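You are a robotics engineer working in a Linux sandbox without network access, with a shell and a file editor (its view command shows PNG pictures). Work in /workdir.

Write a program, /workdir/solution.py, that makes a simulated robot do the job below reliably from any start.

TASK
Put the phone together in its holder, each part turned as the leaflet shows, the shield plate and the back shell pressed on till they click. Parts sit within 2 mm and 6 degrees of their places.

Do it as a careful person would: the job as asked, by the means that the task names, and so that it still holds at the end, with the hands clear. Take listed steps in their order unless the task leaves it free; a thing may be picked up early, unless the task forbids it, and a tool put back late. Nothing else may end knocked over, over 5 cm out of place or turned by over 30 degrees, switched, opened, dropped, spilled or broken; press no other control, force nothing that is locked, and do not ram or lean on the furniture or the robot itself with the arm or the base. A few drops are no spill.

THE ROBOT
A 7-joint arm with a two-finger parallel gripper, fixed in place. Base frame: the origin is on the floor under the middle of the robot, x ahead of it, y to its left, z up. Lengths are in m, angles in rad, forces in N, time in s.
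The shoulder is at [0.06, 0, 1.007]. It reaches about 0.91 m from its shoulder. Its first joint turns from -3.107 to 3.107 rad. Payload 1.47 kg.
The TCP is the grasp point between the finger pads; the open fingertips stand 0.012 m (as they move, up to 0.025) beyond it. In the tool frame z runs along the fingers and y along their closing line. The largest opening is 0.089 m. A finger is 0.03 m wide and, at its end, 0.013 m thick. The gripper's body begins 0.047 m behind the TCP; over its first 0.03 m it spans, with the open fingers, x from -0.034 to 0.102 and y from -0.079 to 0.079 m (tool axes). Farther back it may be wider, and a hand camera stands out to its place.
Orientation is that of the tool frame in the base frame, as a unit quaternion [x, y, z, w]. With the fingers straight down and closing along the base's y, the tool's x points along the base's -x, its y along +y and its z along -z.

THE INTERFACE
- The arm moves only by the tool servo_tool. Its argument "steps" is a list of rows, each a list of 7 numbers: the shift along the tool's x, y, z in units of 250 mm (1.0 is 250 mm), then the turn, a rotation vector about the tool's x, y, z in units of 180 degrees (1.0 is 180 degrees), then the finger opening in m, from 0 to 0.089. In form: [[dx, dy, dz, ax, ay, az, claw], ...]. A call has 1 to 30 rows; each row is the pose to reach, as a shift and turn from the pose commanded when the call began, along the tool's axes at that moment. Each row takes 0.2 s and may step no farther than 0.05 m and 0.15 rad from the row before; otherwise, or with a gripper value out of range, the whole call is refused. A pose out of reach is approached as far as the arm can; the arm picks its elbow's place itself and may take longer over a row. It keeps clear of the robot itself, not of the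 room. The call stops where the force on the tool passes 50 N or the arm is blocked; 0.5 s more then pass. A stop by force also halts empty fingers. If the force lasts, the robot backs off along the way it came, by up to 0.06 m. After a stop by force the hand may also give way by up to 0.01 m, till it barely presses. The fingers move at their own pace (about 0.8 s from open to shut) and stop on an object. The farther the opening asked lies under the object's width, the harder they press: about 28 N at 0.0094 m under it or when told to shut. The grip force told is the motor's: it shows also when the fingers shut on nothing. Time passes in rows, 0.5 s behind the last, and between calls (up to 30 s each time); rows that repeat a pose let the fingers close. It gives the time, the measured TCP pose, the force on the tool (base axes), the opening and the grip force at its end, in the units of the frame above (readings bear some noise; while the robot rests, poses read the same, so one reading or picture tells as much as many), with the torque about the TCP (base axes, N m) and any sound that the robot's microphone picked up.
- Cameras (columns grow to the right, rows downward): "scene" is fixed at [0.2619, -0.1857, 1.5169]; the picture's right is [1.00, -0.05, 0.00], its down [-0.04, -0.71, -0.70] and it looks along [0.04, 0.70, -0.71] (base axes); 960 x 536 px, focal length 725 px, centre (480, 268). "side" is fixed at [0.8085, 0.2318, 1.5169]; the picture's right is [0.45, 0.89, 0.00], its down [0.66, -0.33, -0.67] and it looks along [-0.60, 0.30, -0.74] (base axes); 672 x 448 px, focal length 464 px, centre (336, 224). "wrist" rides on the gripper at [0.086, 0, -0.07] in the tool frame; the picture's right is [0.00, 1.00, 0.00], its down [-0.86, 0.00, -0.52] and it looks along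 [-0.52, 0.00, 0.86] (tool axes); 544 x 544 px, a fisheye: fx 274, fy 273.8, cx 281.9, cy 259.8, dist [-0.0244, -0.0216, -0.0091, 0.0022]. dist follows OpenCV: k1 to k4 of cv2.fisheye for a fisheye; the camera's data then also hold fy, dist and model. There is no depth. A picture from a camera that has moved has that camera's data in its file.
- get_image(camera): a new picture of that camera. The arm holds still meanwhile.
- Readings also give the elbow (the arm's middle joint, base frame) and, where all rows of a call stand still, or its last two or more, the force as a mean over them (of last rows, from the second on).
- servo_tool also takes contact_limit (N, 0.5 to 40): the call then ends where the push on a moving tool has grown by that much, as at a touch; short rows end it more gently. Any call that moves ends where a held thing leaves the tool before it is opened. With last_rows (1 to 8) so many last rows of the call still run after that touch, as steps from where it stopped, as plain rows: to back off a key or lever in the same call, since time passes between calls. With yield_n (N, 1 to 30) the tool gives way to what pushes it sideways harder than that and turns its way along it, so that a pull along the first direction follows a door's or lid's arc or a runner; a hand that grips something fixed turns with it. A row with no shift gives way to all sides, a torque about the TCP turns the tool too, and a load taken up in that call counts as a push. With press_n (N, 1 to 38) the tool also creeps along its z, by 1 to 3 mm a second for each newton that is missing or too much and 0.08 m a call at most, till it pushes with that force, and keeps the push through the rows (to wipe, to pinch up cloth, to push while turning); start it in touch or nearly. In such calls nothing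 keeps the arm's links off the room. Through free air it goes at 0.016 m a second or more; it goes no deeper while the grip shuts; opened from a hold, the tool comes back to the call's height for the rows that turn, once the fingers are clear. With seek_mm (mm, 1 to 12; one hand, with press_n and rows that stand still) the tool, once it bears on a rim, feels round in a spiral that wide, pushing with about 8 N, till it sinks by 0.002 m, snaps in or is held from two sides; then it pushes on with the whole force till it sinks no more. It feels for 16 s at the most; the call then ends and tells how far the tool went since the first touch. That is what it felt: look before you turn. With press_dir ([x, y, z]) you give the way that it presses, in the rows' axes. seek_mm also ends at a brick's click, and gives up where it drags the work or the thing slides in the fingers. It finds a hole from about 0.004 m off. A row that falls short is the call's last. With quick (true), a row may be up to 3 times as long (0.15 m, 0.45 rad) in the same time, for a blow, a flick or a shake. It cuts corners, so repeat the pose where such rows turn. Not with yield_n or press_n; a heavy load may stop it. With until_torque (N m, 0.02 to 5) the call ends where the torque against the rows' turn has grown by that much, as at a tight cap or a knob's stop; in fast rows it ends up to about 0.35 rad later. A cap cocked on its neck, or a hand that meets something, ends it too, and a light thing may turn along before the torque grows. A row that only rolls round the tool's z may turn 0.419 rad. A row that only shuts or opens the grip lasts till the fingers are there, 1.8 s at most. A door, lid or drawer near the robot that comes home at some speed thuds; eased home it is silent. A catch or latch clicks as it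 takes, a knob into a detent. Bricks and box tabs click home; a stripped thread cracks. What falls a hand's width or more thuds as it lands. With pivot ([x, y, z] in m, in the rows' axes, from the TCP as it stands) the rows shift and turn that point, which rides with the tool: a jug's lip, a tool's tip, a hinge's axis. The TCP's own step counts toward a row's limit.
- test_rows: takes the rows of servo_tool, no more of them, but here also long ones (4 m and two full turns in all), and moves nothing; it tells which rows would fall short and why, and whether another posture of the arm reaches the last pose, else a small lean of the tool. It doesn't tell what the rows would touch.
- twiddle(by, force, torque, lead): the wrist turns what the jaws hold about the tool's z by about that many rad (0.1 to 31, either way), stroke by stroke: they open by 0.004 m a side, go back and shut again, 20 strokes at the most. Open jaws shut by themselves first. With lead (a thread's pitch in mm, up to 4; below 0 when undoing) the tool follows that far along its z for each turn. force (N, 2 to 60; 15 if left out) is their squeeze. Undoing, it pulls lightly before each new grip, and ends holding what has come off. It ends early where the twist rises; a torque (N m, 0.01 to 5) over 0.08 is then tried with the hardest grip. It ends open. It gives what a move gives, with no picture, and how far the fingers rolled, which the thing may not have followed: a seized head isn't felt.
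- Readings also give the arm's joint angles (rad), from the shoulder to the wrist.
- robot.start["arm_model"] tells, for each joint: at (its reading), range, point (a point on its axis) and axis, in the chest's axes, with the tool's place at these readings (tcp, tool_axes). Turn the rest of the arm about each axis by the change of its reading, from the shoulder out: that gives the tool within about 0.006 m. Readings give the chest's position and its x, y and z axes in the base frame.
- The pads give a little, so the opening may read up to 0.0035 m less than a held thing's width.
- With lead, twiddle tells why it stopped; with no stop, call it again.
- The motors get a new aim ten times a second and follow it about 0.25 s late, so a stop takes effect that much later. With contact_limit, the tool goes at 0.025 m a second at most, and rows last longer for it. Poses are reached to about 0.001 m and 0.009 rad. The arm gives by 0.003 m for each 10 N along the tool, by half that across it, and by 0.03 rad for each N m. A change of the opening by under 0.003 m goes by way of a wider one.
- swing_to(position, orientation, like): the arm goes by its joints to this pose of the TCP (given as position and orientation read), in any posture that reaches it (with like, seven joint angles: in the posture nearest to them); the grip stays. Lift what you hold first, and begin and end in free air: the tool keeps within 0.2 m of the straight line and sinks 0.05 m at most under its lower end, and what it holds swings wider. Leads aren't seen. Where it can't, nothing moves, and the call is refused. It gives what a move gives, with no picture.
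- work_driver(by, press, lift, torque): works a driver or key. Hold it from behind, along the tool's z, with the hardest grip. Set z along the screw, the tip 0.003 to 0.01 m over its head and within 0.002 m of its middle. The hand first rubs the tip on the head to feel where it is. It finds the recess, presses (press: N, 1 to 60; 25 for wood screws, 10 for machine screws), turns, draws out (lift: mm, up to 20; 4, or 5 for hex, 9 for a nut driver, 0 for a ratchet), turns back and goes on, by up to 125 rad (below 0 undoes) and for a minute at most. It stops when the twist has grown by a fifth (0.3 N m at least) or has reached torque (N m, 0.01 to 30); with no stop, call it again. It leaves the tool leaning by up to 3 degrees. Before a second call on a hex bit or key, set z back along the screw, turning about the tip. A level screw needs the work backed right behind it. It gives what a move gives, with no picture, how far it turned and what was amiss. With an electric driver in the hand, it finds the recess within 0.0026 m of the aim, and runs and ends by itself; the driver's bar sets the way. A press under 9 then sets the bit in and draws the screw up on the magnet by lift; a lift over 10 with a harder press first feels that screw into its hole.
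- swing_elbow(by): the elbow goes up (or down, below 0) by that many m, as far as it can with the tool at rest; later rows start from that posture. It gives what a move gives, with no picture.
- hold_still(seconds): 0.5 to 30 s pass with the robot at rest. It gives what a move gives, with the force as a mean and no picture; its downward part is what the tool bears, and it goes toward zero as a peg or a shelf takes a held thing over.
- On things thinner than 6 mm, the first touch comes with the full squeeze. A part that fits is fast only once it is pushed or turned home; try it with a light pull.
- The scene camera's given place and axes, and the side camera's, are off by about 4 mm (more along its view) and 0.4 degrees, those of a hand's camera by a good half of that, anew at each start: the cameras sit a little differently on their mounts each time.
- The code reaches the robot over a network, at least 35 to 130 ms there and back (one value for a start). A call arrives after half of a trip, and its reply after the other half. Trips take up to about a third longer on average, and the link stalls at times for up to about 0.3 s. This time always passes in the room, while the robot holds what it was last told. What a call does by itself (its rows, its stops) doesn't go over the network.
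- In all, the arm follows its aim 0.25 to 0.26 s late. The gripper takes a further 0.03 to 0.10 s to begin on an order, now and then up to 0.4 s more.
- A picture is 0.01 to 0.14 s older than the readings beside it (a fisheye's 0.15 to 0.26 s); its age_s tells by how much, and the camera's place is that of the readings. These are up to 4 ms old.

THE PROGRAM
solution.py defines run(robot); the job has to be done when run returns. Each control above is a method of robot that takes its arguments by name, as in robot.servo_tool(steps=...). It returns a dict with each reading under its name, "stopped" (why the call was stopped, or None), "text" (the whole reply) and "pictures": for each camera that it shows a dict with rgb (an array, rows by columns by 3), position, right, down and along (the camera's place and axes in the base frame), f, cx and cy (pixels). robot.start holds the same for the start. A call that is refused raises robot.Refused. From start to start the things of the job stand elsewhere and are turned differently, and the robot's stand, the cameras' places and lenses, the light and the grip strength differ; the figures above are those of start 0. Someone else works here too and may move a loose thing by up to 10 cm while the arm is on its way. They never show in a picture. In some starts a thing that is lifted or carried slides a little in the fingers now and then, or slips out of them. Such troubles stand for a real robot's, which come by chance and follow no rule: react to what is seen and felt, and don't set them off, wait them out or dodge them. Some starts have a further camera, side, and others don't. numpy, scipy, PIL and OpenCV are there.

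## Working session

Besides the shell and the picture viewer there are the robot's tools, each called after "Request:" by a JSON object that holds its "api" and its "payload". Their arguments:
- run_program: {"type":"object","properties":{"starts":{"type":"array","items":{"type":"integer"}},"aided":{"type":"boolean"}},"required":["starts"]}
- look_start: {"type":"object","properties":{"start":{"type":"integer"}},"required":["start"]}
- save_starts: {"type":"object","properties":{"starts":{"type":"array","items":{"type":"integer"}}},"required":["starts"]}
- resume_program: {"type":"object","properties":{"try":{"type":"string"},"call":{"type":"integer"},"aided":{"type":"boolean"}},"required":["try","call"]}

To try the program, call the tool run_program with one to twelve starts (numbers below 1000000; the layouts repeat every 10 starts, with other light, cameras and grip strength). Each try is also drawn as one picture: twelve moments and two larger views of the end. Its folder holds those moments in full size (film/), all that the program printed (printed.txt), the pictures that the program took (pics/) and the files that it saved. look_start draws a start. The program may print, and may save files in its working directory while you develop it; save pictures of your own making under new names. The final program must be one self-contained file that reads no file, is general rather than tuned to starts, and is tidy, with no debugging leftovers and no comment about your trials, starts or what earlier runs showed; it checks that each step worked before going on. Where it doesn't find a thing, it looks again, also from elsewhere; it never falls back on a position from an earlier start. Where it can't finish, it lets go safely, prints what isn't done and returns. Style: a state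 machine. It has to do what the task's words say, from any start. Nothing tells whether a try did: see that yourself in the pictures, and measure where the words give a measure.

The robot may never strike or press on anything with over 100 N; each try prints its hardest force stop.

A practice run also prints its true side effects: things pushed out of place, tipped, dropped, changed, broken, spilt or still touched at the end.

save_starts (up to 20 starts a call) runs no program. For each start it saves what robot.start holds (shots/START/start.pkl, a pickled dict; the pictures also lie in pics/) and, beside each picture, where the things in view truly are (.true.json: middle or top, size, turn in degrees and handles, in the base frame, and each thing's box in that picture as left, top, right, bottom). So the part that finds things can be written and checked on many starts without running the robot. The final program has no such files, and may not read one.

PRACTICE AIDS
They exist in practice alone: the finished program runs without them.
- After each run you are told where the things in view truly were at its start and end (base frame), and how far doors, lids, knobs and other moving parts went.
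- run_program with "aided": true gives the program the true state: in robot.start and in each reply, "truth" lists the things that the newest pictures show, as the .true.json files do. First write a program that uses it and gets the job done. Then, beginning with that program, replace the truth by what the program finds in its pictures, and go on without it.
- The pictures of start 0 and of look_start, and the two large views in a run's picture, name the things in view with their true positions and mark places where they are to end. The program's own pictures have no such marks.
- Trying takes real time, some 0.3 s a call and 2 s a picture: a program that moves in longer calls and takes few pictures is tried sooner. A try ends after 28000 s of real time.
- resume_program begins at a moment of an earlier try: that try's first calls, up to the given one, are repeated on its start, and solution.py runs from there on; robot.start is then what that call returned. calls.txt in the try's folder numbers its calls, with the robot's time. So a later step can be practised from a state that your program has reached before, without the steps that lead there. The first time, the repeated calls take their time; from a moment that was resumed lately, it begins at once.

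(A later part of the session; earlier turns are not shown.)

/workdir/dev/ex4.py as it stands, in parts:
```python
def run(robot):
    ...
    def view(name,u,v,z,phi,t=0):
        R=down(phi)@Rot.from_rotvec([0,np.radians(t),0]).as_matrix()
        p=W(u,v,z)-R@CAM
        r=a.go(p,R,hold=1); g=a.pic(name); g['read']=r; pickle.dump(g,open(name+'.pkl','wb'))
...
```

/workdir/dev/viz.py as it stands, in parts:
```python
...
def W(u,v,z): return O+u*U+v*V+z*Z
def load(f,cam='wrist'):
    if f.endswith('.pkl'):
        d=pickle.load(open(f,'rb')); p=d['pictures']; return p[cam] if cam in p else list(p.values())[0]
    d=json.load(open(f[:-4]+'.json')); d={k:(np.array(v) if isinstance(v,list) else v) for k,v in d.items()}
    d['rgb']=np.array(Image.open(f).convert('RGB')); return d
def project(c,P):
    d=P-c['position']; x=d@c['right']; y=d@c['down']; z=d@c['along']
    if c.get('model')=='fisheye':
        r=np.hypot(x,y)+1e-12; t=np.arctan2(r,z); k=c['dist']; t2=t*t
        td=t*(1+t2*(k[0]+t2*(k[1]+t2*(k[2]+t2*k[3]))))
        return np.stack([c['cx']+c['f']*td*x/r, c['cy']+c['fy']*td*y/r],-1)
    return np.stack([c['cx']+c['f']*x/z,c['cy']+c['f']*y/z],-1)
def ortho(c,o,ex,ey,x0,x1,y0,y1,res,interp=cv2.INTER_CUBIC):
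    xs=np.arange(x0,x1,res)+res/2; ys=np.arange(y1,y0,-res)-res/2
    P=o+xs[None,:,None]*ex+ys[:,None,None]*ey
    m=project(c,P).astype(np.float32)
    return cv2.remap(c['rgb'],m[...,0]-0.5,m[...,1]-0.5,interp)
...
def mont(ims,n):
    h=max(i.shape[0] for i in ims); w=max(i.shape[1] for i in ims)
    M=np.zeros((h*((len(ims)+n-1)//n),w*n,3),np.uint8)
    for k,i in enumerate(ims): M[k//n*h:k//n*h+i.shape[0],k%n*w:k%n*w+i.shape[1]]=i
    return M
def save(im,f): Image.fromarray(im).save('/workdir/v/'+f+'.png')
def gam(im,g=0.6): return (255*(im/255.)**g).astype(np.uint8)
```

Request:
{"api": "run_program", "payload": {"starts": [0,1,2,3,4,5,6,7,8,9], "aided": true}}

```text
start 0: the program ran to its end; ended at 48 s after 44 calls; force stops 0; side effects: none; picture: runs/005_start0/film.png
truly, at the start (base frame, m): logic board middle [0.143, 0.658, 0.753], turned -49.0 degrees; camera block middle [0.187, 0.601, 0.751], turned -46.0 degrees; port board middle [0.086, 0.616, 0.755], turned -34.0 degrees; coin motor middle [0.094, 0.557, 0.747], turned -21.0 degrees; small loudspeaker middle [0.144, 0.578, 0.752], turned -66.0 degrees; pouch cell middle [0.341, 0.236, 0.756], turned -45.0 degrees; sim carrier middle [0.075, 0.518, 0.746], turned -43.0 degrees; shield plate middle [0.41, 0.303, 0.755], turned -44.0 degrees; back shell middle [0.471, 0.366, 0.756], turned -45.0 degrees
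truly, at the end (base frame, m): logic board middle [0.143, 0.658, 0.753], turned -49.0 degrees; camera block middle [0.187, 0.601, 0.751], turned -46.0 degrees; port board middle [0.086, 0.616, 0.755], turned -34.0 degrees; small loudspeaker middle [0.144, 0.578, 0.752], turned -66.0 degrees; pouch cell middle [0.341, 0.236, 0.756], turned -45.0 degrees; sim carrier middle [0.075, 0.518, 0.746], turned -43.0 degrees; shield plate middle [0.41, 0.303, 0.755], turned -44.0 degrees; back shell middle [0.471, 0.366, 0.756], turned -45.0 degrees; empty phone frame middle [0.283, 0.467, 0.772], turned -45.0 degrees; yellow scrap tray middle [0.806, 0.156, 0.757], turned -45.0 degrees; sticky notes middle [0.756, 0.516, 0.745], turned -28.0 degrees

start 1: the program ran to its end; ended at 50 s after 44 calls; force stops 0; side effects: none; picture: runs/005_start1/film.png
truly, at the start (base frame, m): logic board middle [0.132, 0.666, 0.755], turned -43.0 degrees; camera block middle [0.123, 0.597, 0.748], turned -43.0 degrees; port board middle [0.082, 0.62, 0.755], turned -45.0 degrees; coin motor middle [0.083, 0.562, 0.747], turned -69.0 degrees; small loudspeaker middle [0.143, 0.56, 0.755], turned -45.0 degrees; pouch cell middle [0.337, 0.235, 0.756], turned -44.0 degrees; sim carrier middle [0.106, 0.509, 0.751], turned -37.0 degrees; shield plate middle [0.411, 0.298, 0.755], turned -56.0 degrees; back shell middle [0.471, 0.366, 0.756], turned -45.0 degrees; empty phone frame middle [0.283, 0.467, 0.772], turned -45.0 degrees; leaflet middle [0.457, 0.656, 0.873], turned -47.0 degrees
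truly, at the end (base frame, m): logic board middle [0.132, 0.666, 0.755], turned -43.0 degrees; camera block middle [0.123, 0.597, 0.748], turned -43.0 degrees; port board middle [0.082, 0.62, 0.755], turned -45.0 degrees; coin motor middle [0.083, 0.562, 0.747], turned -69.0 degrees; small loudspeaker middle [0.143, 0.56, 0.755], turned -45.0 degrees; pouch cell middle [0.337, 0.235, 0.756], turned -44.0 degrees; sim carrier middle [0.106, 0.509, 0.751], turned -37.0 degrees; shield plate middle [0.411, 0.298, 0.755], turned -56.0 degrees; back shell middle [0.471, 0.366, 0.756], turned -45.0 degrees; empty phone frame middle [0.283, 0.467, 0.772], turned -45.0 degrees; leaflet middle [0.457, 0.656, 0.873], turned -47.0 degrees; swollen battery middle [0.739, 0.06, 0.745], turned -37.0 degrees; yellow scrap tray middle [0.806, 0.156, 0.757], turned -45.0 degrees; sticky notes middle [0.756, 0.516, 0.745], turned -28.0 degrees

start 2: the program ran to its end; ended at 48 s after 44 calls; force stops 0; side effects: none; picture: runs/005_start2/film.png
truly, at the start (base frame, m): logic board middle [0.134, 0.672, 0.755], turned -45.0 degrees; camera block middle [0.131, 0.603, 0.748], turned -73.0 degrees; port board middle [0.082, 0.62, 0.755], turned -45.0 degrees; coin motor middle [0.094, 0.578, 0.747], turned -44.0 degrees; small loudspeaker middle [0.143, 0.56, 0.755], turned -45.0 degrees; pouch cell middle [0.346, 0.234, 0.756], turned -48.0 degrees; sim carrier middle [0.057, 0.545, 0.746], turned -47.0 degrees; shield plate middle [0.403, 0.307, 0.755], turned -53.0 degrees; back shell middle [0.473, 0.359, 0.756], turned -45.0 degrees; empty phone frame middle [0.283, 0.467, 0.772], turned -45.0 degrees
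truly, at the end (base frame, m): logic board middle [0.134, 0.672, 0.755], turned -45.0 degrees; camera block middle [0.131, 0.603, 0.748], turned -73.0 degrees; port board middle [0.082, 0.62, 0.755], turned -45.0 degrees; coin motor middle [0.094, 0.578, 0.747], turned -44.0 degrees; small loudspeaker middle [0.143, 0.56, 0.755], turned -45.0 degrees; pouch cell middle [0.346, 0.234, 0.756], turned -48.0 degrees; sim carrier middle [0.057, 0.545, 0.746], turned -47.0 degrees; shield plate middle [0.403, 0.307, 0.755], turned -53.0 degrees; back shell middle [0.473, 0.359, 0.756], turned -45.0 degrees; empty phone frame middle [0.283, 0.467, 0.772], turned -45.0 degrees; swollen battery middle [0.739, 0.06, 0.745], turned -37.0 degrees; yellow scrap tray middle [0.806, 0.156, 0.757], turned -45.0 degrees; leaflet middle [0.396, 0.708, 0.873], turned -47.0 degrees; sticky notes middle [0.756, 0.516, 0.745], turned -28.0 degrees

start 3: the program ran to its end; ended at 49 s after 44 calls; force stops 0; side effects: none; picture: runs/005_start3/film.png
truly, at the start (base frame, m): logic board middle [0.142, 0.649, 0.752], turned -64.0 degrees; camera block middle [0.185, 0.601, 0.748], turned -49.0 degrees; port board middle [0.082, 0.62, 0.755], turned -45.0 degrees; coin motor middle [0.057, 0.576, 0.747], turned -46.0 degrees; small loudspeaker middle [0.123, 0.558, 0.751], turned -7.0 degrees; pouch cell middle [0.343, 0.23, 0.756], turned -50.0 degrees; sim carrier middle [0.095, 0.512, 0.755], turned -45.0 degrees; shield plate middle [0.405, 0.299, 0.755], turned -45.0 degrees; back shell middle [0.471, 0.366, 0.756], turned -45.0 degrees
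truly, at the end (base frame, m): logic board middle [0.142, 0.649, 0.752], turned -64.0 degrees; camera block middle [0.185, 0.601, 0.748], turned -49.0 degrees; port board middle [0.082, 0.62, 0.755], turned -45.0 degrees; coin motor middle [0.057, 0.576, 0.747], turned -46.0 degrees; small loudspeaker middle [0.123, 0.558, 0.751], turned -7.0 degrees; pouch cell middle [0.343, 0.23, 0.756], turned -50.0 degrees; sim carrier middle [0.095, 0.512, 0.755], turned -45.0 degrees; shield plate middle [0.405, 0.299, 0.755], turned -45.0 degrees; back shell middle [0.471, 0.366, 0.756], turned -45.0 degrees; empty phone frame middle [0.283, 0.467, 0.772], turned -45.0 degrees; yellow scrap tray middle [0.806, 0.156, 0.757], turned -45.0 degrees; sticky notes middle [0.756, 0.516, 0.745], turned -28.0 degrees

start 4: the program ran to its end; ended at 48 s after 44 calls; force stops 0; side effects: none; picture: runs/005_start4/film.png
truly, at the start (base frame, m): logic board middle [0.134, 0.672, 0.755], turned -45.0 degrees; camera block middle [0.166, 0.636, 0.748], turned -56.0 degrees; port board middle [0.082, 0.62, 0.755], turned -45.0 degrees; coin motor middle [0.188, 0.607, 0.75], turned -41.0 degrees; small loudspeaker middle [0.142, 0.58, 0.751], turned -47.0 degrees; pouch cell middle [0.342, 0.229, 0.756], turned -51.0 degrees; sim carrier middle [0.081, 0.566, 0.746], turned -49.0 degrees; shield plate middle [0.405, 0.313, 0.755], turned -47.0 degrees; back shell middle [0.471, 0.366, 0.756], turned -45.0 degrees; empty phone frame middle [0.283, 0.467, 0.772], turned -45.0 degrees
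truly, at the end (base frame, m): logic board middle [0.134, 0.672, 0.755], turned -45.0 degrees; camera block middle [0.166, 0.636, 0.748], turned -56.0 degrees; port board middle [0.082, 0.62, 0.755], turned -45.0 degrees; coin motor middle [0.188, 0.607, 0.75], turned -41.0 degrees; small loudspeaker middle [0.142, 0.58, 0.751], turned -47.0 degrees; pouch cell middle [0.342, 0.229, 0.756], turned -51.0 degrees; sim carrier middle [0.081, 0.566, 0.746], turned -49.0 degrees; shield plate middle [0.405, 0.313, 0.755], turned -47.0 degrees; back shell middle [0.471, 0.366, 0.756], turned -45.0 degrees; empty phone frame middle [0.283, 0.467, 0.772], turned -45.0 degrees; leaflet middle [0.432, 0.662, 0.873], turned -41.0 degrees; yellow scrap tray middle [0.806, 0.156, 0.757], turned -45.0 degrees; sticky notes middle [0.756, 0.516, 0.745], turned -28.0 degrees

start 5: the program ran to its end; ended at 48 s after 44 calls; force stops 0; side effects: none; picture: runs/005_start5/film.png
truly, at the start (base frame, m): logic board middle [0.144, 0.661, 0.754], turned -44.0 degrees; camera block middle [0.175, 0.59, 0.748], turned -39.0 degrees; port board middle [0.081, 0.618, 0.755], turned -40.0 degrees; small loudspeaker middle [0.133, 0.57, 0.751], turned -45.0 degrees; pouch cell middle [0.341, 0.236, 0.756], turned -45.0 degrees; sim carrier middle [0.095, 0.512, 0.755], turned -45.0 degrees; shield plate middle [0.402, 0.294, 0.755], turned -42.0 degrees; back shell middle [0.469, 0.37, 0.756], turned -46.0 degrees; empty phone frame middle [0.283, 0.467, 0.772], turned -45.0 degrees
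truly, at the end (base frame, m): logic board middle [0.144, 0.661, 0.754], turned -44.0 degrees; port board middle [0.081, 0.618, 0.755], turned -40.0 degrees; pouch cell middle [0.341, 0.236, 0.756], turned -45.0 degrees; sim carrier middle [0.095, 0.512, 0.755], turned -45.0 degrees; shield plate middle [0.402, 0.294, 0.755], turned -42.0 degrees; back shell middle [0.469, 0.37, 0.756], turned -46.0 degrees; empty phone frame middle [0.283, 0.467, 0.772], turned -45.0 degrees; leaflet middle [0.487, 0.664, 0.873], turned -37.0 degrees; swollen battery middle [0.739, 0.06, 0.745], turned -37.0 degrees; yellow scrap tray middle [0.806, 0.156, 0.757], turned -45.0 degrees; sticky notes middle [0.756, 0.516, 0.745], turned -28.0 degrees

start 6: the program ran to its end; ended at 48 s after 44 calls; force stops 0; side effects: none; picture: runs/005_start6/film.png
truly, at the start (base frame, m): logic board middle [0.134, 0.672, 0.755], turned -45.0 degrees; camera block middle [0.125, 0.603, 0.748], turned -36.0 degrees; port board middle [0.082, 0.62, 0.755], turned -45.0 degrees; coin motor middle [0.035, 0.573, 0.756], turned -45.0 degrees; small loudspeaker middle [0.179, 0.622, 0.751], turned -41.0 degrees; pouch cell middle [0.34, 0.242, 0.756], turned -42.0 degrees; sim carrier middle [0.08, 0.564, 0.746], turned -52.0 degrees; shield plate middle [0.416, 0.297, 0.755], turned -43.0 degrees; back shell middle [0.471, 0.366, 0.756], turned -45.0 degrees; empty phone frame middle [0.283, 0.467, 0.772], turned -45.0 degrees
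truly, at the end (base frame, m): logic board middle [0.134, 0.672, 0.755], turned -45.0 degrees; camera block middle [0.125, 0.603, 0.748], turned -36.0 degrees; port board middle [0.082, 0.62, 0.755], turned -45.0 degrees; coin motor middle [0.035, 0.573, 0.756], turned -45.0 degrees; small loudspeaker middle [0.179, 0.622, 0.751], turned -41.0 degrees; pouch cell middle [0.34, 0.242, 0.756], turned -42.0 degrees; sim carrier middle [0.118, 0.544, 0.746], turned -62.0 degrees; shield plate middle [0.416, 0.297, 0.755], turned -43.0 degrees; back shell middle [0.471, 0.366, 0.756], turned -45.0 degrees; empty phone frame middle [0.283, 0.467, 0.772], turned -45.0 degrees; leaflet middle [0.449, 0.667, 0.873], turned -46.0 degrees; swollen battery middle [0.739, 0.06, 0.745], turned -37.0 degrees; yellow scrap tray middle [0.806, 0.156, 0.757], turned -45.0 degrees; sticky notes middle [0.756, 0.516, 0.745], turned -28.0 degrees

start 7: the program ran to its end; ended at 50 s after 44 calls; force stops 0; side effects: none; picture: runs/005_start7/film.png
truly, at the start (base frame, m): logic board middle [0.125, 0.664, 0.755], turned -39.0 degrees; camera block middle [0.161, 0.627, 0.748], turned -42.0 degrees; port board middle [0.082, 0.62, 0.755], turned -45.0 degrees; coin motor middle [0.046, 0.575, 0.747], turned -52.0 degrees; small loudspeaker middle [0.144, 0.56, 0.755], turned -41.0 degrees; pouch cell middle [0.341, 0.236, 0.756], turned -45.0 degrees; sim carrier middle [0.078, 0.553, 0.746], turned -63.0 degrees; shield plate middle [0.401, 0.299, 0.755], turned -38.0 degrees; back shell middle [0.471, 0.366, 0.756], turned -45.0 degrees; empty phone frame middle [0.283, 0.467, 0.772], turned -45.0 degrees; leaflet middle [0.417, 0.695, 0.873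], turned -52.0 degrees
truly, at the end (base frame, m): logic board middle [0.125, 0.664, 0.755], turned -39.0 degrees; camera block middle [0.161, 0.627, 0.748], turned -42.0 degrees; port board middle [0.082, 0.62, 0.755], turned -45.0 degrees; small loudspeaker middle [0.144, 0.56, 0.755], turned -41.0 degrees; pouch cell middle [0.341, 0.236, 0.756], turned -45.0 degrees; sim carrier middle [0.078, 0.553, 0.746], turned -63.0 degrees; shield plate middle [0.401, 0.299, 0.755], turned -38.0 degrees; back shell middle [0.471, 0.366, 0.756], turned -45.0 degrees; empty phone frame middle [0.283, 0.467, 0.772], turned -45.0 degrees; leaflet middle [0.417, 0.695, 0.873], turned -52.0 degrees; yellow scrap tray middle [0.806, 0.156, 0.757], turned -45.0 degrees; sticky notes middle [0.756, 0.516, 0.745], turned -28.0 degrees

start 8: the program ran to its end; ended at 49 s after 44 calls; force stops 0; side effects: none; picture: runs/005_start8/film.png
truly, at the start (base frame, m): logic board middle [0.125, 0.668, 0.755], turned -50.0 degrees; camera block middle [0.148, 0.621, 0.748], turned -67.0 degrees; port board middle [0.084, 0.619, 0.755], turned -45.0 degrees; small loudspeaker middle [0.145, 0.554, 0.755], turned -50.0 degrees; pouch cell middle [0.346, 0.233, 0.756], turned -50.0 degrees; sim carrier middle [0.085, 0.529, 0.746], turned -27.0 degrees; shield plate middle [0.414, 0.304, 0.755], turned -46.0 degrees; back shell middle [0.464, 0.372, 0.756], turned -43.0 degrees; empty phone frame middle [0.283, 0.467, 0.772], turned -45.0 degrees
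truly, at the end (base frame, m): logic board middle [0.125, 0.668, 0.755], turned -50.0 degrees; camera block middle [0.148, 0.621, 0.748], turned -67.0 degrees; port board middle [0.084, 0.619, 0.755], turned -45.0 degrees; small loudspeaker middle [0.145, 0.554, 0.755], turned -50.0 degrees; pouch cell middle [0.346, 0.233, 0.756], turned -50.0 degrees; shield plate middle [0.414, 0.304, 0.755], turned -46.0 degrees; back shell middle [0.464, 0.372, 0.756], turned -43.0 degrees; empty phone frame middle [0.283, 0.467, 0.772], turned -45.0 degrees; swollen battery middle [0.739, 0.06, 0.745], turned -37.0 degrees; leaflet middle [0.486, 0.68, 0.873], turned -41.0 degrees; yellow scrap tray middle [0.806, 0.156, 0.757], turned -45.0 degrees; sticky notes middle [0.756, 0.516, 0.745], turned -28.0 degrees

start 9: the program ran to its end; ended at 50 s after 44 calls; force stops 0; side effects: none; picture: runs/005_start9/film.png
truly, at the start (base frame, m): logic board middle [0.145, 0.645, 0.751], turned -44.0 degrees; camera block middle [0.207, 0.617, 0.748], turned -47.0 degrees; port board middle [0.078, 0.616, 0.755], turned -46.0 degrees; coin motor middle [0.109, 0.584, 0.747], turned -41.0 degrees; small loudspeaker middle [0.143, 0.561, 0.755], turned -34.0 degrees; pouch cell middle [0.347, 0.235, 0.756], turned -40.0 degrees; sim carrier middle [0.073, 0.554, 0.746], turned -24.0 degrees; shield plate middle [0.407, 0.306, 0.755], turned -47.0 degrees; back shell middle [0.471, 0.366, 0.756], turned -45.0 degrees; empty phone frame middle [0.283, 0.467, 0.772], turned -45.0 degrees
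truly, at the end (base frame, m): logic board middle [0.145, 0.645, 0.751], turned -44.0 degrees; camera block middle [0.207, 0.617, 0.748], turned -47.0 degrees; port board middle [0.078, 0.616, 0.755], turned -46.0 degrees; small loudspeaker middle [0.143, 0.561, 0.755], turned -34.0 degrees; pouch cell middle [0.347, 0.235, 0.756], turned -40.0 degrees; sim carrier middle [0.073, 0.554, 0.746], turned -24.0 degrees; shield plate middle [0.407, 0.306, 0.755], turned -47.0 degrees; back shell middle [0.471, 0.366, 0.756], turned -45.0 degrees; empty phone frame middle [0.283, 0.467, 0.772], turned -45.0 degrees; leaflet middle [0.425, 0.673, 0.873], turned -49.0 degrees; sticky notes middle [0.756, 0.516, 0.745], turned -28.0 degrees
```

```bash
cd /workdir/dev; python3 -c "
from viz import *
b=(-0.295,-0.125,-0.135,0.085,0.00045)
save(mont([ortho(load(f'../runs/005_start{s}/a2.pkl'),W(0,0,0.748),U,V,*b) for s in range(10)],5),'a')
"
```

```text
(no output)
```

View /workdir/v/a.png

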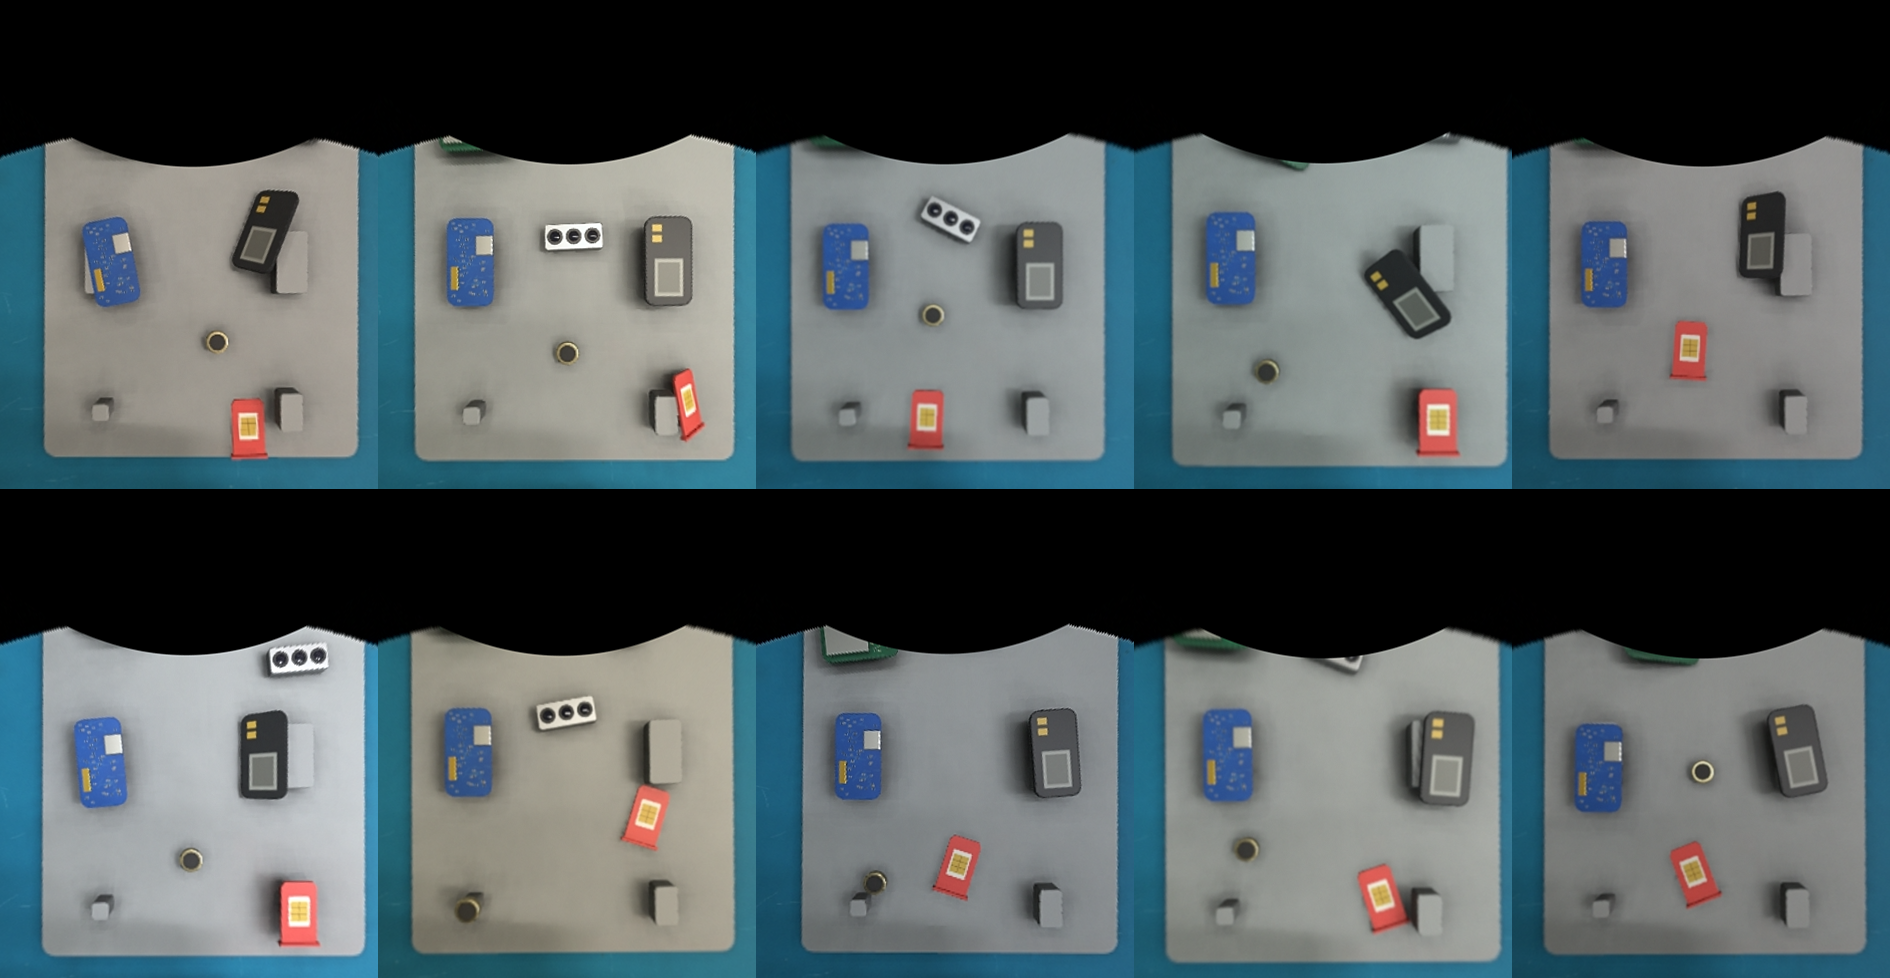

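```bash
cd /workdir/dev; python3 -c "
from viz import *
b=(-0.285,-0.135,-0.03,0.075,0.0004)
save(np.vstack([mont([ortho(load(f'../runs/005_start{s}/{n}.pkl'),W(0,0,0.748),U,V,*b) for s in range(10)],5) for n in ['a1','a4']]),'a')
"
```

```text
(no output)
```

View /workdir/v/a.png

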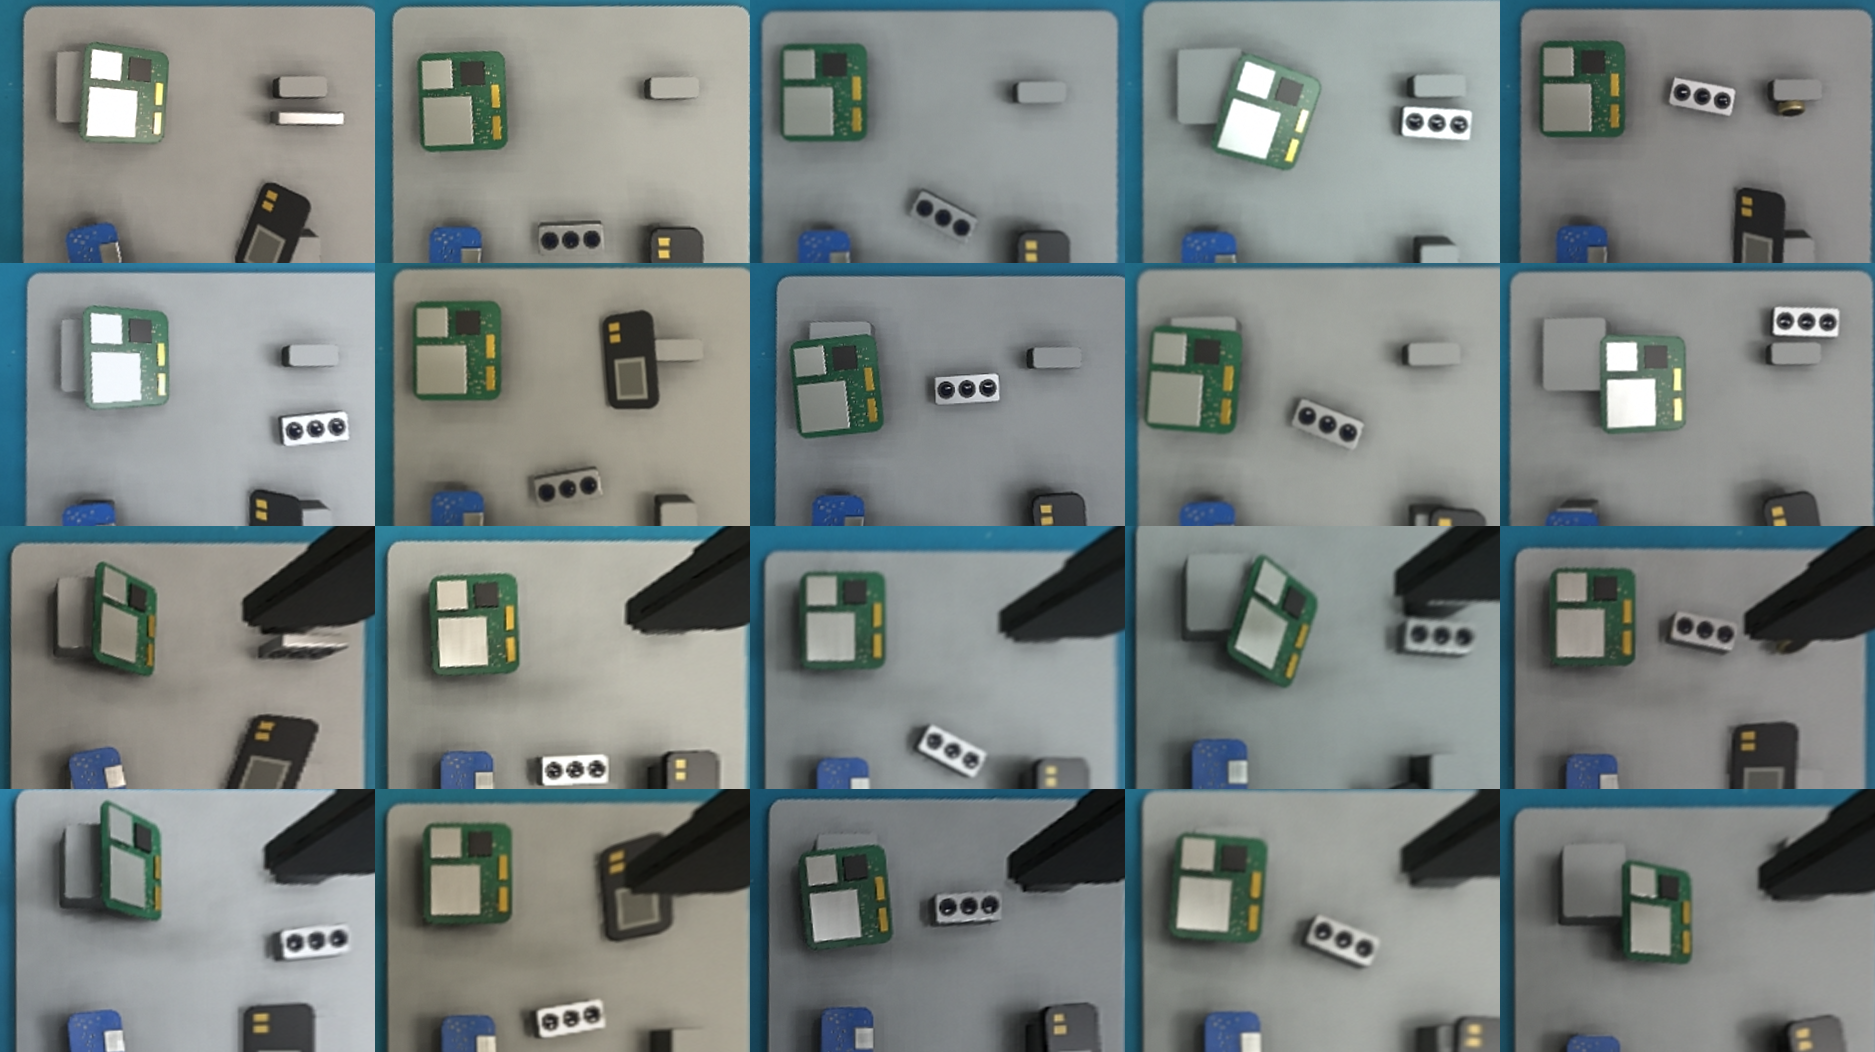

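```bash
cd /workdir
cd dev; cat > s1_geom.py <<'EOF'
"""Put the phone together in its holder, in the order of the leaflet.

Lengths are in mm and poses are 4 x 4 matrices in the base frame, unless a name says otherwise.
"""
import cv2
import numpy as np
from scipy.spatial.transform import Rotation

UP = np.array([0.0, 0.0, 1.0])


# ---------------------------------------------------------------------------- poses

def pose(position=(0, 0, 0), rotvec=(0, 0, 0)):
    out = np.eye(4)
    out[:3, :3] = cv2.Rodrigues(np.asarray(rotvec, float))[0]
    out[:3, 3] = position
    return out


def shift(x=0.0, y=0.0, z=0.0):
    return pose((x, y, z))


def turn(axis, degrees):
    return pose(rotvec=np.radians(degrees) * np.eye(3)["xyz".index(axis)])


def inverse(a):
    out = np.eye(4)
    out[:3, :3] = a[:3, :3].T
    out[:3, 3] = -a[:3, :3].T @ a[:3, 3]
    return out


def apply(a, points):
    return np.asarray(points, float) @ a[:3, :3].T + a[:3, 3]


def twist(a):
    """Shift and rotation vector of a pose."""
    return np.concatenate([a[:3, 3], Rotation.from_matrix(a[:3, :3]).as_rotvec()])


def unit(v):
    return np.asarray(v, float) / max(np.linalg.norm(v), 1e-9)


def heading(a):
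    return np.degrees(np.arctan2(a[1, 0], a[0, 0]))


def lean(a):
    """Angle in degrees between a thing's own z and the vertical."""
    return np.degrees(np.arccos(np.clip(a[2, 2], -1, 1)))


def wrap(degrees):
    return (degrees + 180) % 360 - 180


def adjoint(a):
    """Carries a twist from a's own axes into the axes that a is given in."""
    out = np.zeros((6, 6))
    out[:3, :3] = out[3:, 3:] = a[:3, :3]
    out[:3, 3:] = np.cross(a[:3, 3], a[:3, :3].T).T
    return out


# ---------------------------------------------------------------------------- shapes

def rounded(x0, x1, y0, y1, radius=0.0):
    """Counter-clockwise outline of a rectangle with round corners."""
    radius = min(radius, (x1 - x0) / 2 - 0.01, (y1 - y0) / 2 - 0.01)
    arc = np.linspace(0, 90, 5) if radius > 0.3 else np.array([45.0])
    radius = radius if radius > 0.3 else 0.0
    corners = [(x1 - radius, y1 - radius), (x0 + radius, y1 - radius),
               (x0 + radius, y0 + radius), (x1 - radius, y0 + radius)]
    return np.array([(x + radius * np.cos(a), y + radius * np.sin(a))
                     for k, (x, y) in enumerate(corners) for a in np.radians(arc + 90 * k)])


class Shape:
    """A body made of upright slabs.

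    A row is (material, x0, x1, y0, y1, z0, z1, corner radius). A slab without thickness is a
    print on a face, and a "hole" is cut through the slab before it.
    """

    def __init__(self, rows):
        self.rows = rows
        self.starts, self.ends, self.edge_face = [], [], []
        self.normals, self.offsets, self.face_patch, self.patches = [], [], [], []
        slabs = []
        for material, x0, x1, y0, y1, z0, z1, radius in rows:
            outline = rounded(x0, x1, y0, y1, radius)
            if material == "hole":
                slabs[-1][1].append(outline[::-1])
            else:
                slabs.append((material, [outline], z0, z1))
        for slab in slabs:
            self._add_slab(*slab)
        for name in ("starts", "ends", "edge_face", "normals", "offsets", "face_patch"):
            setattr(self, name, np.array(getattr(self, name)))
        self.low, self.high = self.starts.min(0), self.starts.max(0)
        self.size = self.high - self.low
        self.corners = np.array(np.meshgrid(*zip(self.low, self.high))).reshape(3, -1).T

    def _add_slab(self, material, loops, z0, z1):
        def at(loop, z):
            return np.column_stack([loop, np.full(len(loop), z)])

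        self._add_face([at(loop, z1) for loop in loops], UP, (material, "top"))
        if z1 - z0 < 0.05:
            return
        self._add_face([at(loop, z0) for loop in loops], -UP, (material, "bottom"))
        for loop in loops:
            for a, b in zip(loop, np.roll(loop, -1, 0)):
                normal = unit([b[1] - a[1], a[0] - b[0], 0])
                quarter = round(np.degrees(np.arctan2(normal[1], normal[0])) / 90) % 4
                wall = np.array([[*a, z0], [*b, z0], [*b, z1], [*a, z1]])
                self._add_face([wall], normal, (material, quarter))

    def _add_face(self, loops, normal, patch):
        if patch not in self.patches:
            self.patches.append(patch)
        for loop in loops:
            self.starts.extend(loop)
            self.ends.extend(np.roll(loop, -1, 0))
            self.edge_face.extend([len(self.normals)] * len(loop))
        self.normals.append(normal)
        self.offsets.append(normal @ loops[0][0])
        self.face_patch.append(self.patches.index(patch))


def runs(counts):
    """0 .. n-1 for each n of counts, end to end."""
    return np.arange(counts.sum()) - np.repeat(np.cumsum(counts) - counts, counts)


def rasterise(shape, placed, focal, centre, size):
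    """Draws a shape, placed in a pinhole camera's axes: patch number + 1 and 1 / depth per pixel."""
    width, height = size
    normals = shape.normals @ placed[:3, :3].T
    offsets = shape.offsets + normals @ placed[:3, 3]
    keep = offsets[shape.edge_face] < -1e-3
    face = shape.edge_face[keep]
    a, b = (apply(placed, p[keep]) for p in (shape.starts, shape.ends))
    a, b = (focal * p[:, :2] / np.maximum(p[:, 2:], 5.0) + centre for p in (a, b))
    first, last = (np.clip(np.ceil(pick(a[:, 1], b[:, 1])), 0, height).astype(int)
                   for pick in (np.minimum, np.maximum))
    edge = np.repeat(np.arange(len(a)), last - first)
    row = first[edge] + runs(last - first)
    a, b, face = a[edge], b[edge], face[edge]
    column = a[:, 0] + (row - a[:, 1]) * (b[:, 0] - a[:, 0]) / (b[:, 1] - a[:, 1])
    column = np.clip(np.ceil(column), 0, width).astype(np.int64)
    crossings = np.sort((face * height + row) * (width + 1) + column)
    face, pixel = np.divmod(crossings[::2], height * (width + 1))
    row, column = np.divmod(pixel, width + 1)
    length = crossings[1::2] - crossings[::2]
    plane = normals[face] / offsets[face, None] * 2.0 ** 36
    near = (plane[:, 0] * (column - centre[0]) + plane[:, 1] * (row - centre[1])) / focal + plane[:, 2]
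    along = runs(length)
    keys = (np.repeat(near.astype(np.int64) * 256 + shape.face_patch[face] + 1, length)
            + np.repeat((plane[:, 0] / focal).astype(np.int64) * 256, length) * along)
    buffer = np.zeros(width * height, np.int64)
    np.maximum.at(buffer, np.repeat(row * width + column, length) + along, keys)
    buffer = buffer.reshape(height, width)
    return buffer & 255, buffer.astype(np.float32) * np.float32(2.0 ** -44)


EOF
cat > s3_vis.py <<'EOF'
# ---------------------------------------------------------------------------- pictures

def blur(image, sigma):
    return cv2.GaussianBlur(image, (0, 0), sigma).reshape(image.shape)


class View:
    """A picture and the pose of its camera. The hand camera's mount error is kept in `mount`."""

    def __init__(self, picture, mount=None, opening=None):
        self.data = picture
        self.rgb = np.asarray(picture["rgb"], np.float32)
        axes = np.column_stack([picture[k] for k in ("right", "down", "along")])
        self.told = pose(1000 * np.asarray(picture["position"]), Rotation.from_matrix(axes).as_rotvec())
        self.mount = np.eye(4) if mount is None else mount
        self.clear = np.ones(self.rgb.shape[:2], np.float32)
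        if opening is not None:
            self._mask_hand(opening)

    @property
    def camera(self):
        return self.told @ self.mount

    def pixels(self, points):
        """Where points, given in the camera's axes, lie in the picture."""
        data = self.data
        x, y, z = np.moveaxis(points, -1, 0)
        if data.get("model") == "fisheye":
            radius = np.hypot(x, y) + 1e-9
            angle = np.minimum(np.arctan2(radius, z), 1.4)
            scale = angle * np.polyval([*data["dist"][::-1], 1.0], angle ** 2) / radius
        else:
            scale = 1 / np.maximum(z, 1e-3)
        return np.stack([data["cx"] + data["f"] * scale * x,
                         data["cy"] + data.get("fy", data["f"]) * scale * y], -1).astype(np.float32)

    def sample(self, points, smooth=0.0):
        """Colours at a grid of points in the camera's axes, and whether they can be seen."""
        where = self.pixels(points)
        rgb = blur(self.rgb, smooth) if smooth > 0.3 else self.rgb
        return (cv2.remap(rgb, where, None, cv2.INTER_CUBIC, borderMode=cv2.BORDER_REPLICATE),
                cv2.remap(self.clear, where, None, cv2.INTER_LINEAR) > 0.99)

    def _mask_hand(self, opening):
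        rows, columns = np.indices(self.clear.shape)
        height, width = self.clear.shape
        self.clear[np.hypot(rows - height / 2, columns - width / 2) > LENS_CIRCLE * width] = 0
        from_tool = inverse(HAND_CAMERA @ self.mount)
        for low, high in hand_silhouette(opening):
            grid = np.array(np.meshgrid(*np.linspace(low, high, 5).T)).reshape(3, -1).T
            hull = cv2.convexHull(self.pixels(apply(from_tool, grid)))
            cv2.fillConvexPoly(self.clear, np.round(hull).astype(np.int32), 0)


class Window:
    """A piece of a view as a pinhole camera aimed at a thing would see it."""

    FINE = 3

    def __init__(self, view, shape, placed, margin, step=1.0):
        seen = inverse(view.camera) @ placed
        corners = apply(seen, shape.corners)
        z = unit(sum(map(unit, corners)))
        y = unit(np.cross(z, seen[:3, 0] + 0.09 * seen[:3, 1]))
        self.view, self.aim = view, np.eye(4)
        self.aim[:3, :3] = np.column_stack([np.cross(y, z), y, z])
        self.focal = view.data["f"] / step
        corners = corners @ self.aim[:3, :3]
        flat = self.focal * np.clip(corners[:, :2] / np.maximum(corners[:, 2:], 5.0), -1.3, 1.3)
        self.pitch = max(corners[:, 2].mean(), 5.0) / self.focal
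        border = margin / self.pitch + 3
        self.centre = np.ceil(border - flat.min(0))
        self.size = np.ceil(flat.max(0) + border + self.centre).astype(int)
        x, y = np.meshgrid(*[(np.arange(n) - c) / self.focal for n, c in zip(self.size, self.centre)])
        self.rays = np.stack([x, y, np.ones_like(x)], -1).astype(np.float32)
        self.rgb, self.clear = view.sample(self.rays @ self.aim[:3, :3].T, 0.45 * (step - 1))

    @property
    def camera(self):
        return self.view.camera @ self.aim

    def draw(self, shape, placed, fine=FINE):
        return rasterise(shape, inverse(self.camera) @ placed, self.focal * fine,
                         (self.centre + 0.5) * fine - 0.5, self.size * fine)

    def hide(self, shape, placed, others):
        """Leaves out the pixels where other things stand in front of the shape."""
        own = cv2.dilate(self.draw(shape, placed, 1)[1], np.ones((5, 5), np.uint8))
        for other, where in others:
            near = self.draw(other, where, 1)[1]
            front = (own > 0) & (near > own * 1.004)
            self.clear &= cv2.dilate(front.astype(np.uint8), np.ones((3, 3), np.uint8)) == 0


class Match:
    """How a shape at a pose compares with a window; each face's colour is taken from the picture."""

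    def __init__(self, window, shape, placed):
        width, height = window.size
        fine, count = window.FINE, len(shape.patches) + 1
        patch, near = window.draw(shape, placed)
        seen = np.flatnonzero(np.bincount(patch.ravel(), minlength=count) + (np.arange(count) == 0))
        number = np.zeros(count, np.int64)
        number[seen] = np.arange(len(seen))
        cell = np.arange(width * height).reshape(height, width).repeat(fine, 0).repeat(fine, 1)
        cover = np.bincount((cell * len(seen) + number[patch]).ravel(), minlength=width * height * len(seen))
        cover = blur(cover.reshape(height, width, -1).astype(np.float32) / fine ** 2, 0.9)
        image = blur(window.rgb, 0.55)
        clear = cv2.erode(window.clear.astype(np.uint8), np.ones((3, 3), np.uint8)) > 0

        behind = (clear & (cover[..., 0] > 0.97)).astype(np.float32)[..., None]
        backdrop = ((blur(image * behind, 2.0) + 1e-4 * image) / (blur(behind, 2.0) + 1e-4))
        own = clear & (cover[..., 0] < 0.9)
        shares = cover[own][:, 1:]
        rest = (image - backdrop * cover[..., :1])[own]
        usual = shape_colours(shape)[seen[1:] - 1]
        colours = np.linalg.solve(shares.T @ shares + 0.3 * np.eye(len(usual)), shares.T @ rest + 0.3 * usual)
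        colours = np.clip(colours, 0, 290).astype(np.float32)
        self.colours = {shape.patches[k - 1]: (c, n) for k, c, n in zip(seen[1:], colours, shares.sum(0))}
        self.backdrop = np.median(backdrop[behind[..., 0] > 0], 0) if behind.any() else np.full(3, 128.0)
        drawn = cover[..., 1:] @ colours + backdrop * cover[..., :1]

        near = cv2.dilate(near, np.ones((fine, fine), np.uint8))[fine // 2::fine, fine // 2::fine]
        near = cv2.dilate(np.ascontiguousarray(near), np.ones((5, 5), np.uint8))
        used = clear & (near > 0)
        mask = used.astype(np.float32)[..., None]
        norm = blur(mask, 2.5) + 1e-4

        def detail(values):
            return (values - blur(values * mask, 2.5) / norm) * mask

        slopes = []
        for order in ((1, 0), (0, 1)):
            moving = cv2.Sobel(drawn, -1, *order, ksize=1) - cv2.Sobel(backdrop, -1, *order, ksize=1) * cover[..., :1]
            slopes.append(detail(moving / 2)[used])
        error, total = detail(image - drawn), detail(image)
        weight = 1 / (1 + blur((error ** 2).sum(-1), 1.0)[used] / 500)
        point = window.rays[used] / near[used, None]
        x, y, _ = window.rays[used].T
        one, zero = np.ones_like(x), np.zeros_like(x)
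        flows = [np.column_stack(d) * (window.focal * near[used, None]) for d in ((one, zero, -x), (zero, one, -y))]
        flows = [np.hstack([f, np.cross(point, f)]) for f in flows]
        jacobian = -sum(s[:, :, None] * f[:, None, :] for s, f in zip(slopes, flows)).reshape(-1, 6)
        jacobian = jacobian @ adjoint(inverse(window.camera) @ placed)
        weighted = jacobian.T * np.repeat(weight, 3) / 2000
        self.information = weighted @ jacobian
        self.gradient = weighted @ error[used].ravel()
        self.detail, self.unexplained = (np.sqrt((v[used] ** 2).sum(-1) + 25).astype(float) - 5 for v in (total, error))
        self.detail, self.unexplained = (v.sum() * window.pitch ** 2 for v in (self.detail, self.unexplained))
        self.visible = own.sum() / max((cover[..., 0] < 0.9).sum(), 1)
        self.drawn, self.error, self.weight, self.used = drawn, error, weight, used


EOF
cat > s2_models.py <<'EOF'
# ---------------------------------------------------------------------------- the hand

HAND_CAMERA = np.array([[0, -0.8552, -0.5183, 85.8], [1, 0, 0, 0], [0, -0.5183, 0.8552, -69.7], [0, 0, 0, 1]])
LENS_CIRCLE = 0.49

def tip_reach(opening):
    return float(np.interp(opening, [0, 10, 20, 40, 60, 75, 89], [24.6, 25.0, 25.1, 24.0, 21.0, 17.1, 12.0]))

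def hand_silhouette(opening):
    tip, half = tip_reach(opening), opening / 2
    boxes = [((-40, -90, -70), (22, 90, -46))]
    for side in (-1, 1):
        boxes += [((-16, side * (half - 0.2), tip - 40), (16, side * (half + 8), tip + 0.6)),
                  ((-16, side * (half + 4), tip - 40), (16, side * (half + 15), tip - 10)),
                  ((-18, side * (half - 1), -50), (20, side * (half + 45), tip - 34))]
    return boxes

def shape_colours(shape):
    return np.full((len(shape.patches), 3), 100.0)
EOF
cat > eng.py <<'EOF'
import pickle,time,sys,json,os
exec(''.join(open('/workdir/dev/'+f).read() for f in ['s1_geom.py','s2_models.py','s3_vis.py']))
from viz import mont,save,gam,grid
WF=pose((283,467,0))@turn('z',-45)
def lv(s,n,mount=None,run='005'):
    d=pickle.load(open(f'/workdir/runs/{run}_start{s}/{n}.pkl','rb')); v=View(d['pictures']['wrist'],mount,d['read']['grip_width']*1000); v.read=d['read']; return v
def u8(x): return np.clip(x,0,255).astype(np.uint8)
def orth(v,T,x0,x1,y0,y1,res):
    xs=np.arange(x0,x1,res)+res/2; ys=np.arange(y1,y0,-res)-res/2
    P=np.stack([*np.meshgrid(xs,ys),np.zeros((len(ys),len(xs)))],-1)
    return v.sample(apply(inverse(v.camera)@T,P))
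def gridmm(im,x0,x1,y0,y1,res,step=5): return grid(im,x0/1e3,x1/1e3,y0/1e3,y1/1e3,res/1e3,step/1e3)
EOF
python3 -c "
from eng import *
np.set_printoptions(precision=4,suppress=True)
L=[]
for s in range(10):
  for n in ['c0','c1','c2','c3','c4','c5','a1','b1']:
    v=lv(s,n); T=pose(1000*np.array(v.read['position']),Rotation.from_quat(v.read['orientation']).as_rotvec())
    L.append(twist(inverse(HAND_CAMERA)@inverse(T)@v.told))
L=np.array(L); print(L.mean(0),L.std(0)); print(L.reshape(10,8,6).mean(1))
print(HAND_CAMERA@pose(L.mean(0)[:3],L.mean(0)[3:]))
ims=[]
for n,w in (('g89',89),('g40',40),('g10',10)):
    v=View(pickle.load(open(f'../runs/004_start1/{n}.pkl','rb'))['pictures']['wrist'],None,w)
    im=gam(u8(v.rgb),0.6); c,_=cv2.findContours(u8(v.clear),cv2.RETR_LIST,1); cv2.drawContours(im,c,-1,(255,0,0),1); ims.append(im)
save(mont(ims,3),'a')
"
```

```text
[-0.0164  0.2311 -0.1762  0.001   0.0002 -0.0001] [0.1766 0.1935 0.2131 0.0013 0.0014 0.0012]
[[-0.0794  0.1362 -0.0416  0.0007 -0.0003  0.0015]
 [-0.0043  0.2374 -0.1215  0.0013  0.0011  0.    ]
 [-0.0113  0.1343 -0.0655  0.001   0.0005 -0.0005]
 [-0.0329  0.1931 -0.2063  0.001   0.0005  0.0003]
 [-0.049   0.2743 -0.3043  0.0011 -0.0004  0.0006]
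 [ 0.0053  0.1549 -0.1464  0.001  -0.     -0.0008]
 [ 0.0498  0.355  -0.3245  0.0016  0.0003 -0.0008]
 [ 0.0317  0.3685 -0.1219  0.0008  0.0006  0.0001]
 [ 0.0314  0.2265 -0.1778  0.001  -0.0004 -0.0013]
 [-0.1058  0.2313 -0.2516  0.001   0.0003 -0.0002]]
[[  0.0002  -0.8557  -0.5174  85.6936]
 [  1.       0.0001   0.0002  -0.0164]
 [ -0.0001  -0.5174   0.8557 -69.9704]
 [  0.       0.       0.       1.    ]]
```

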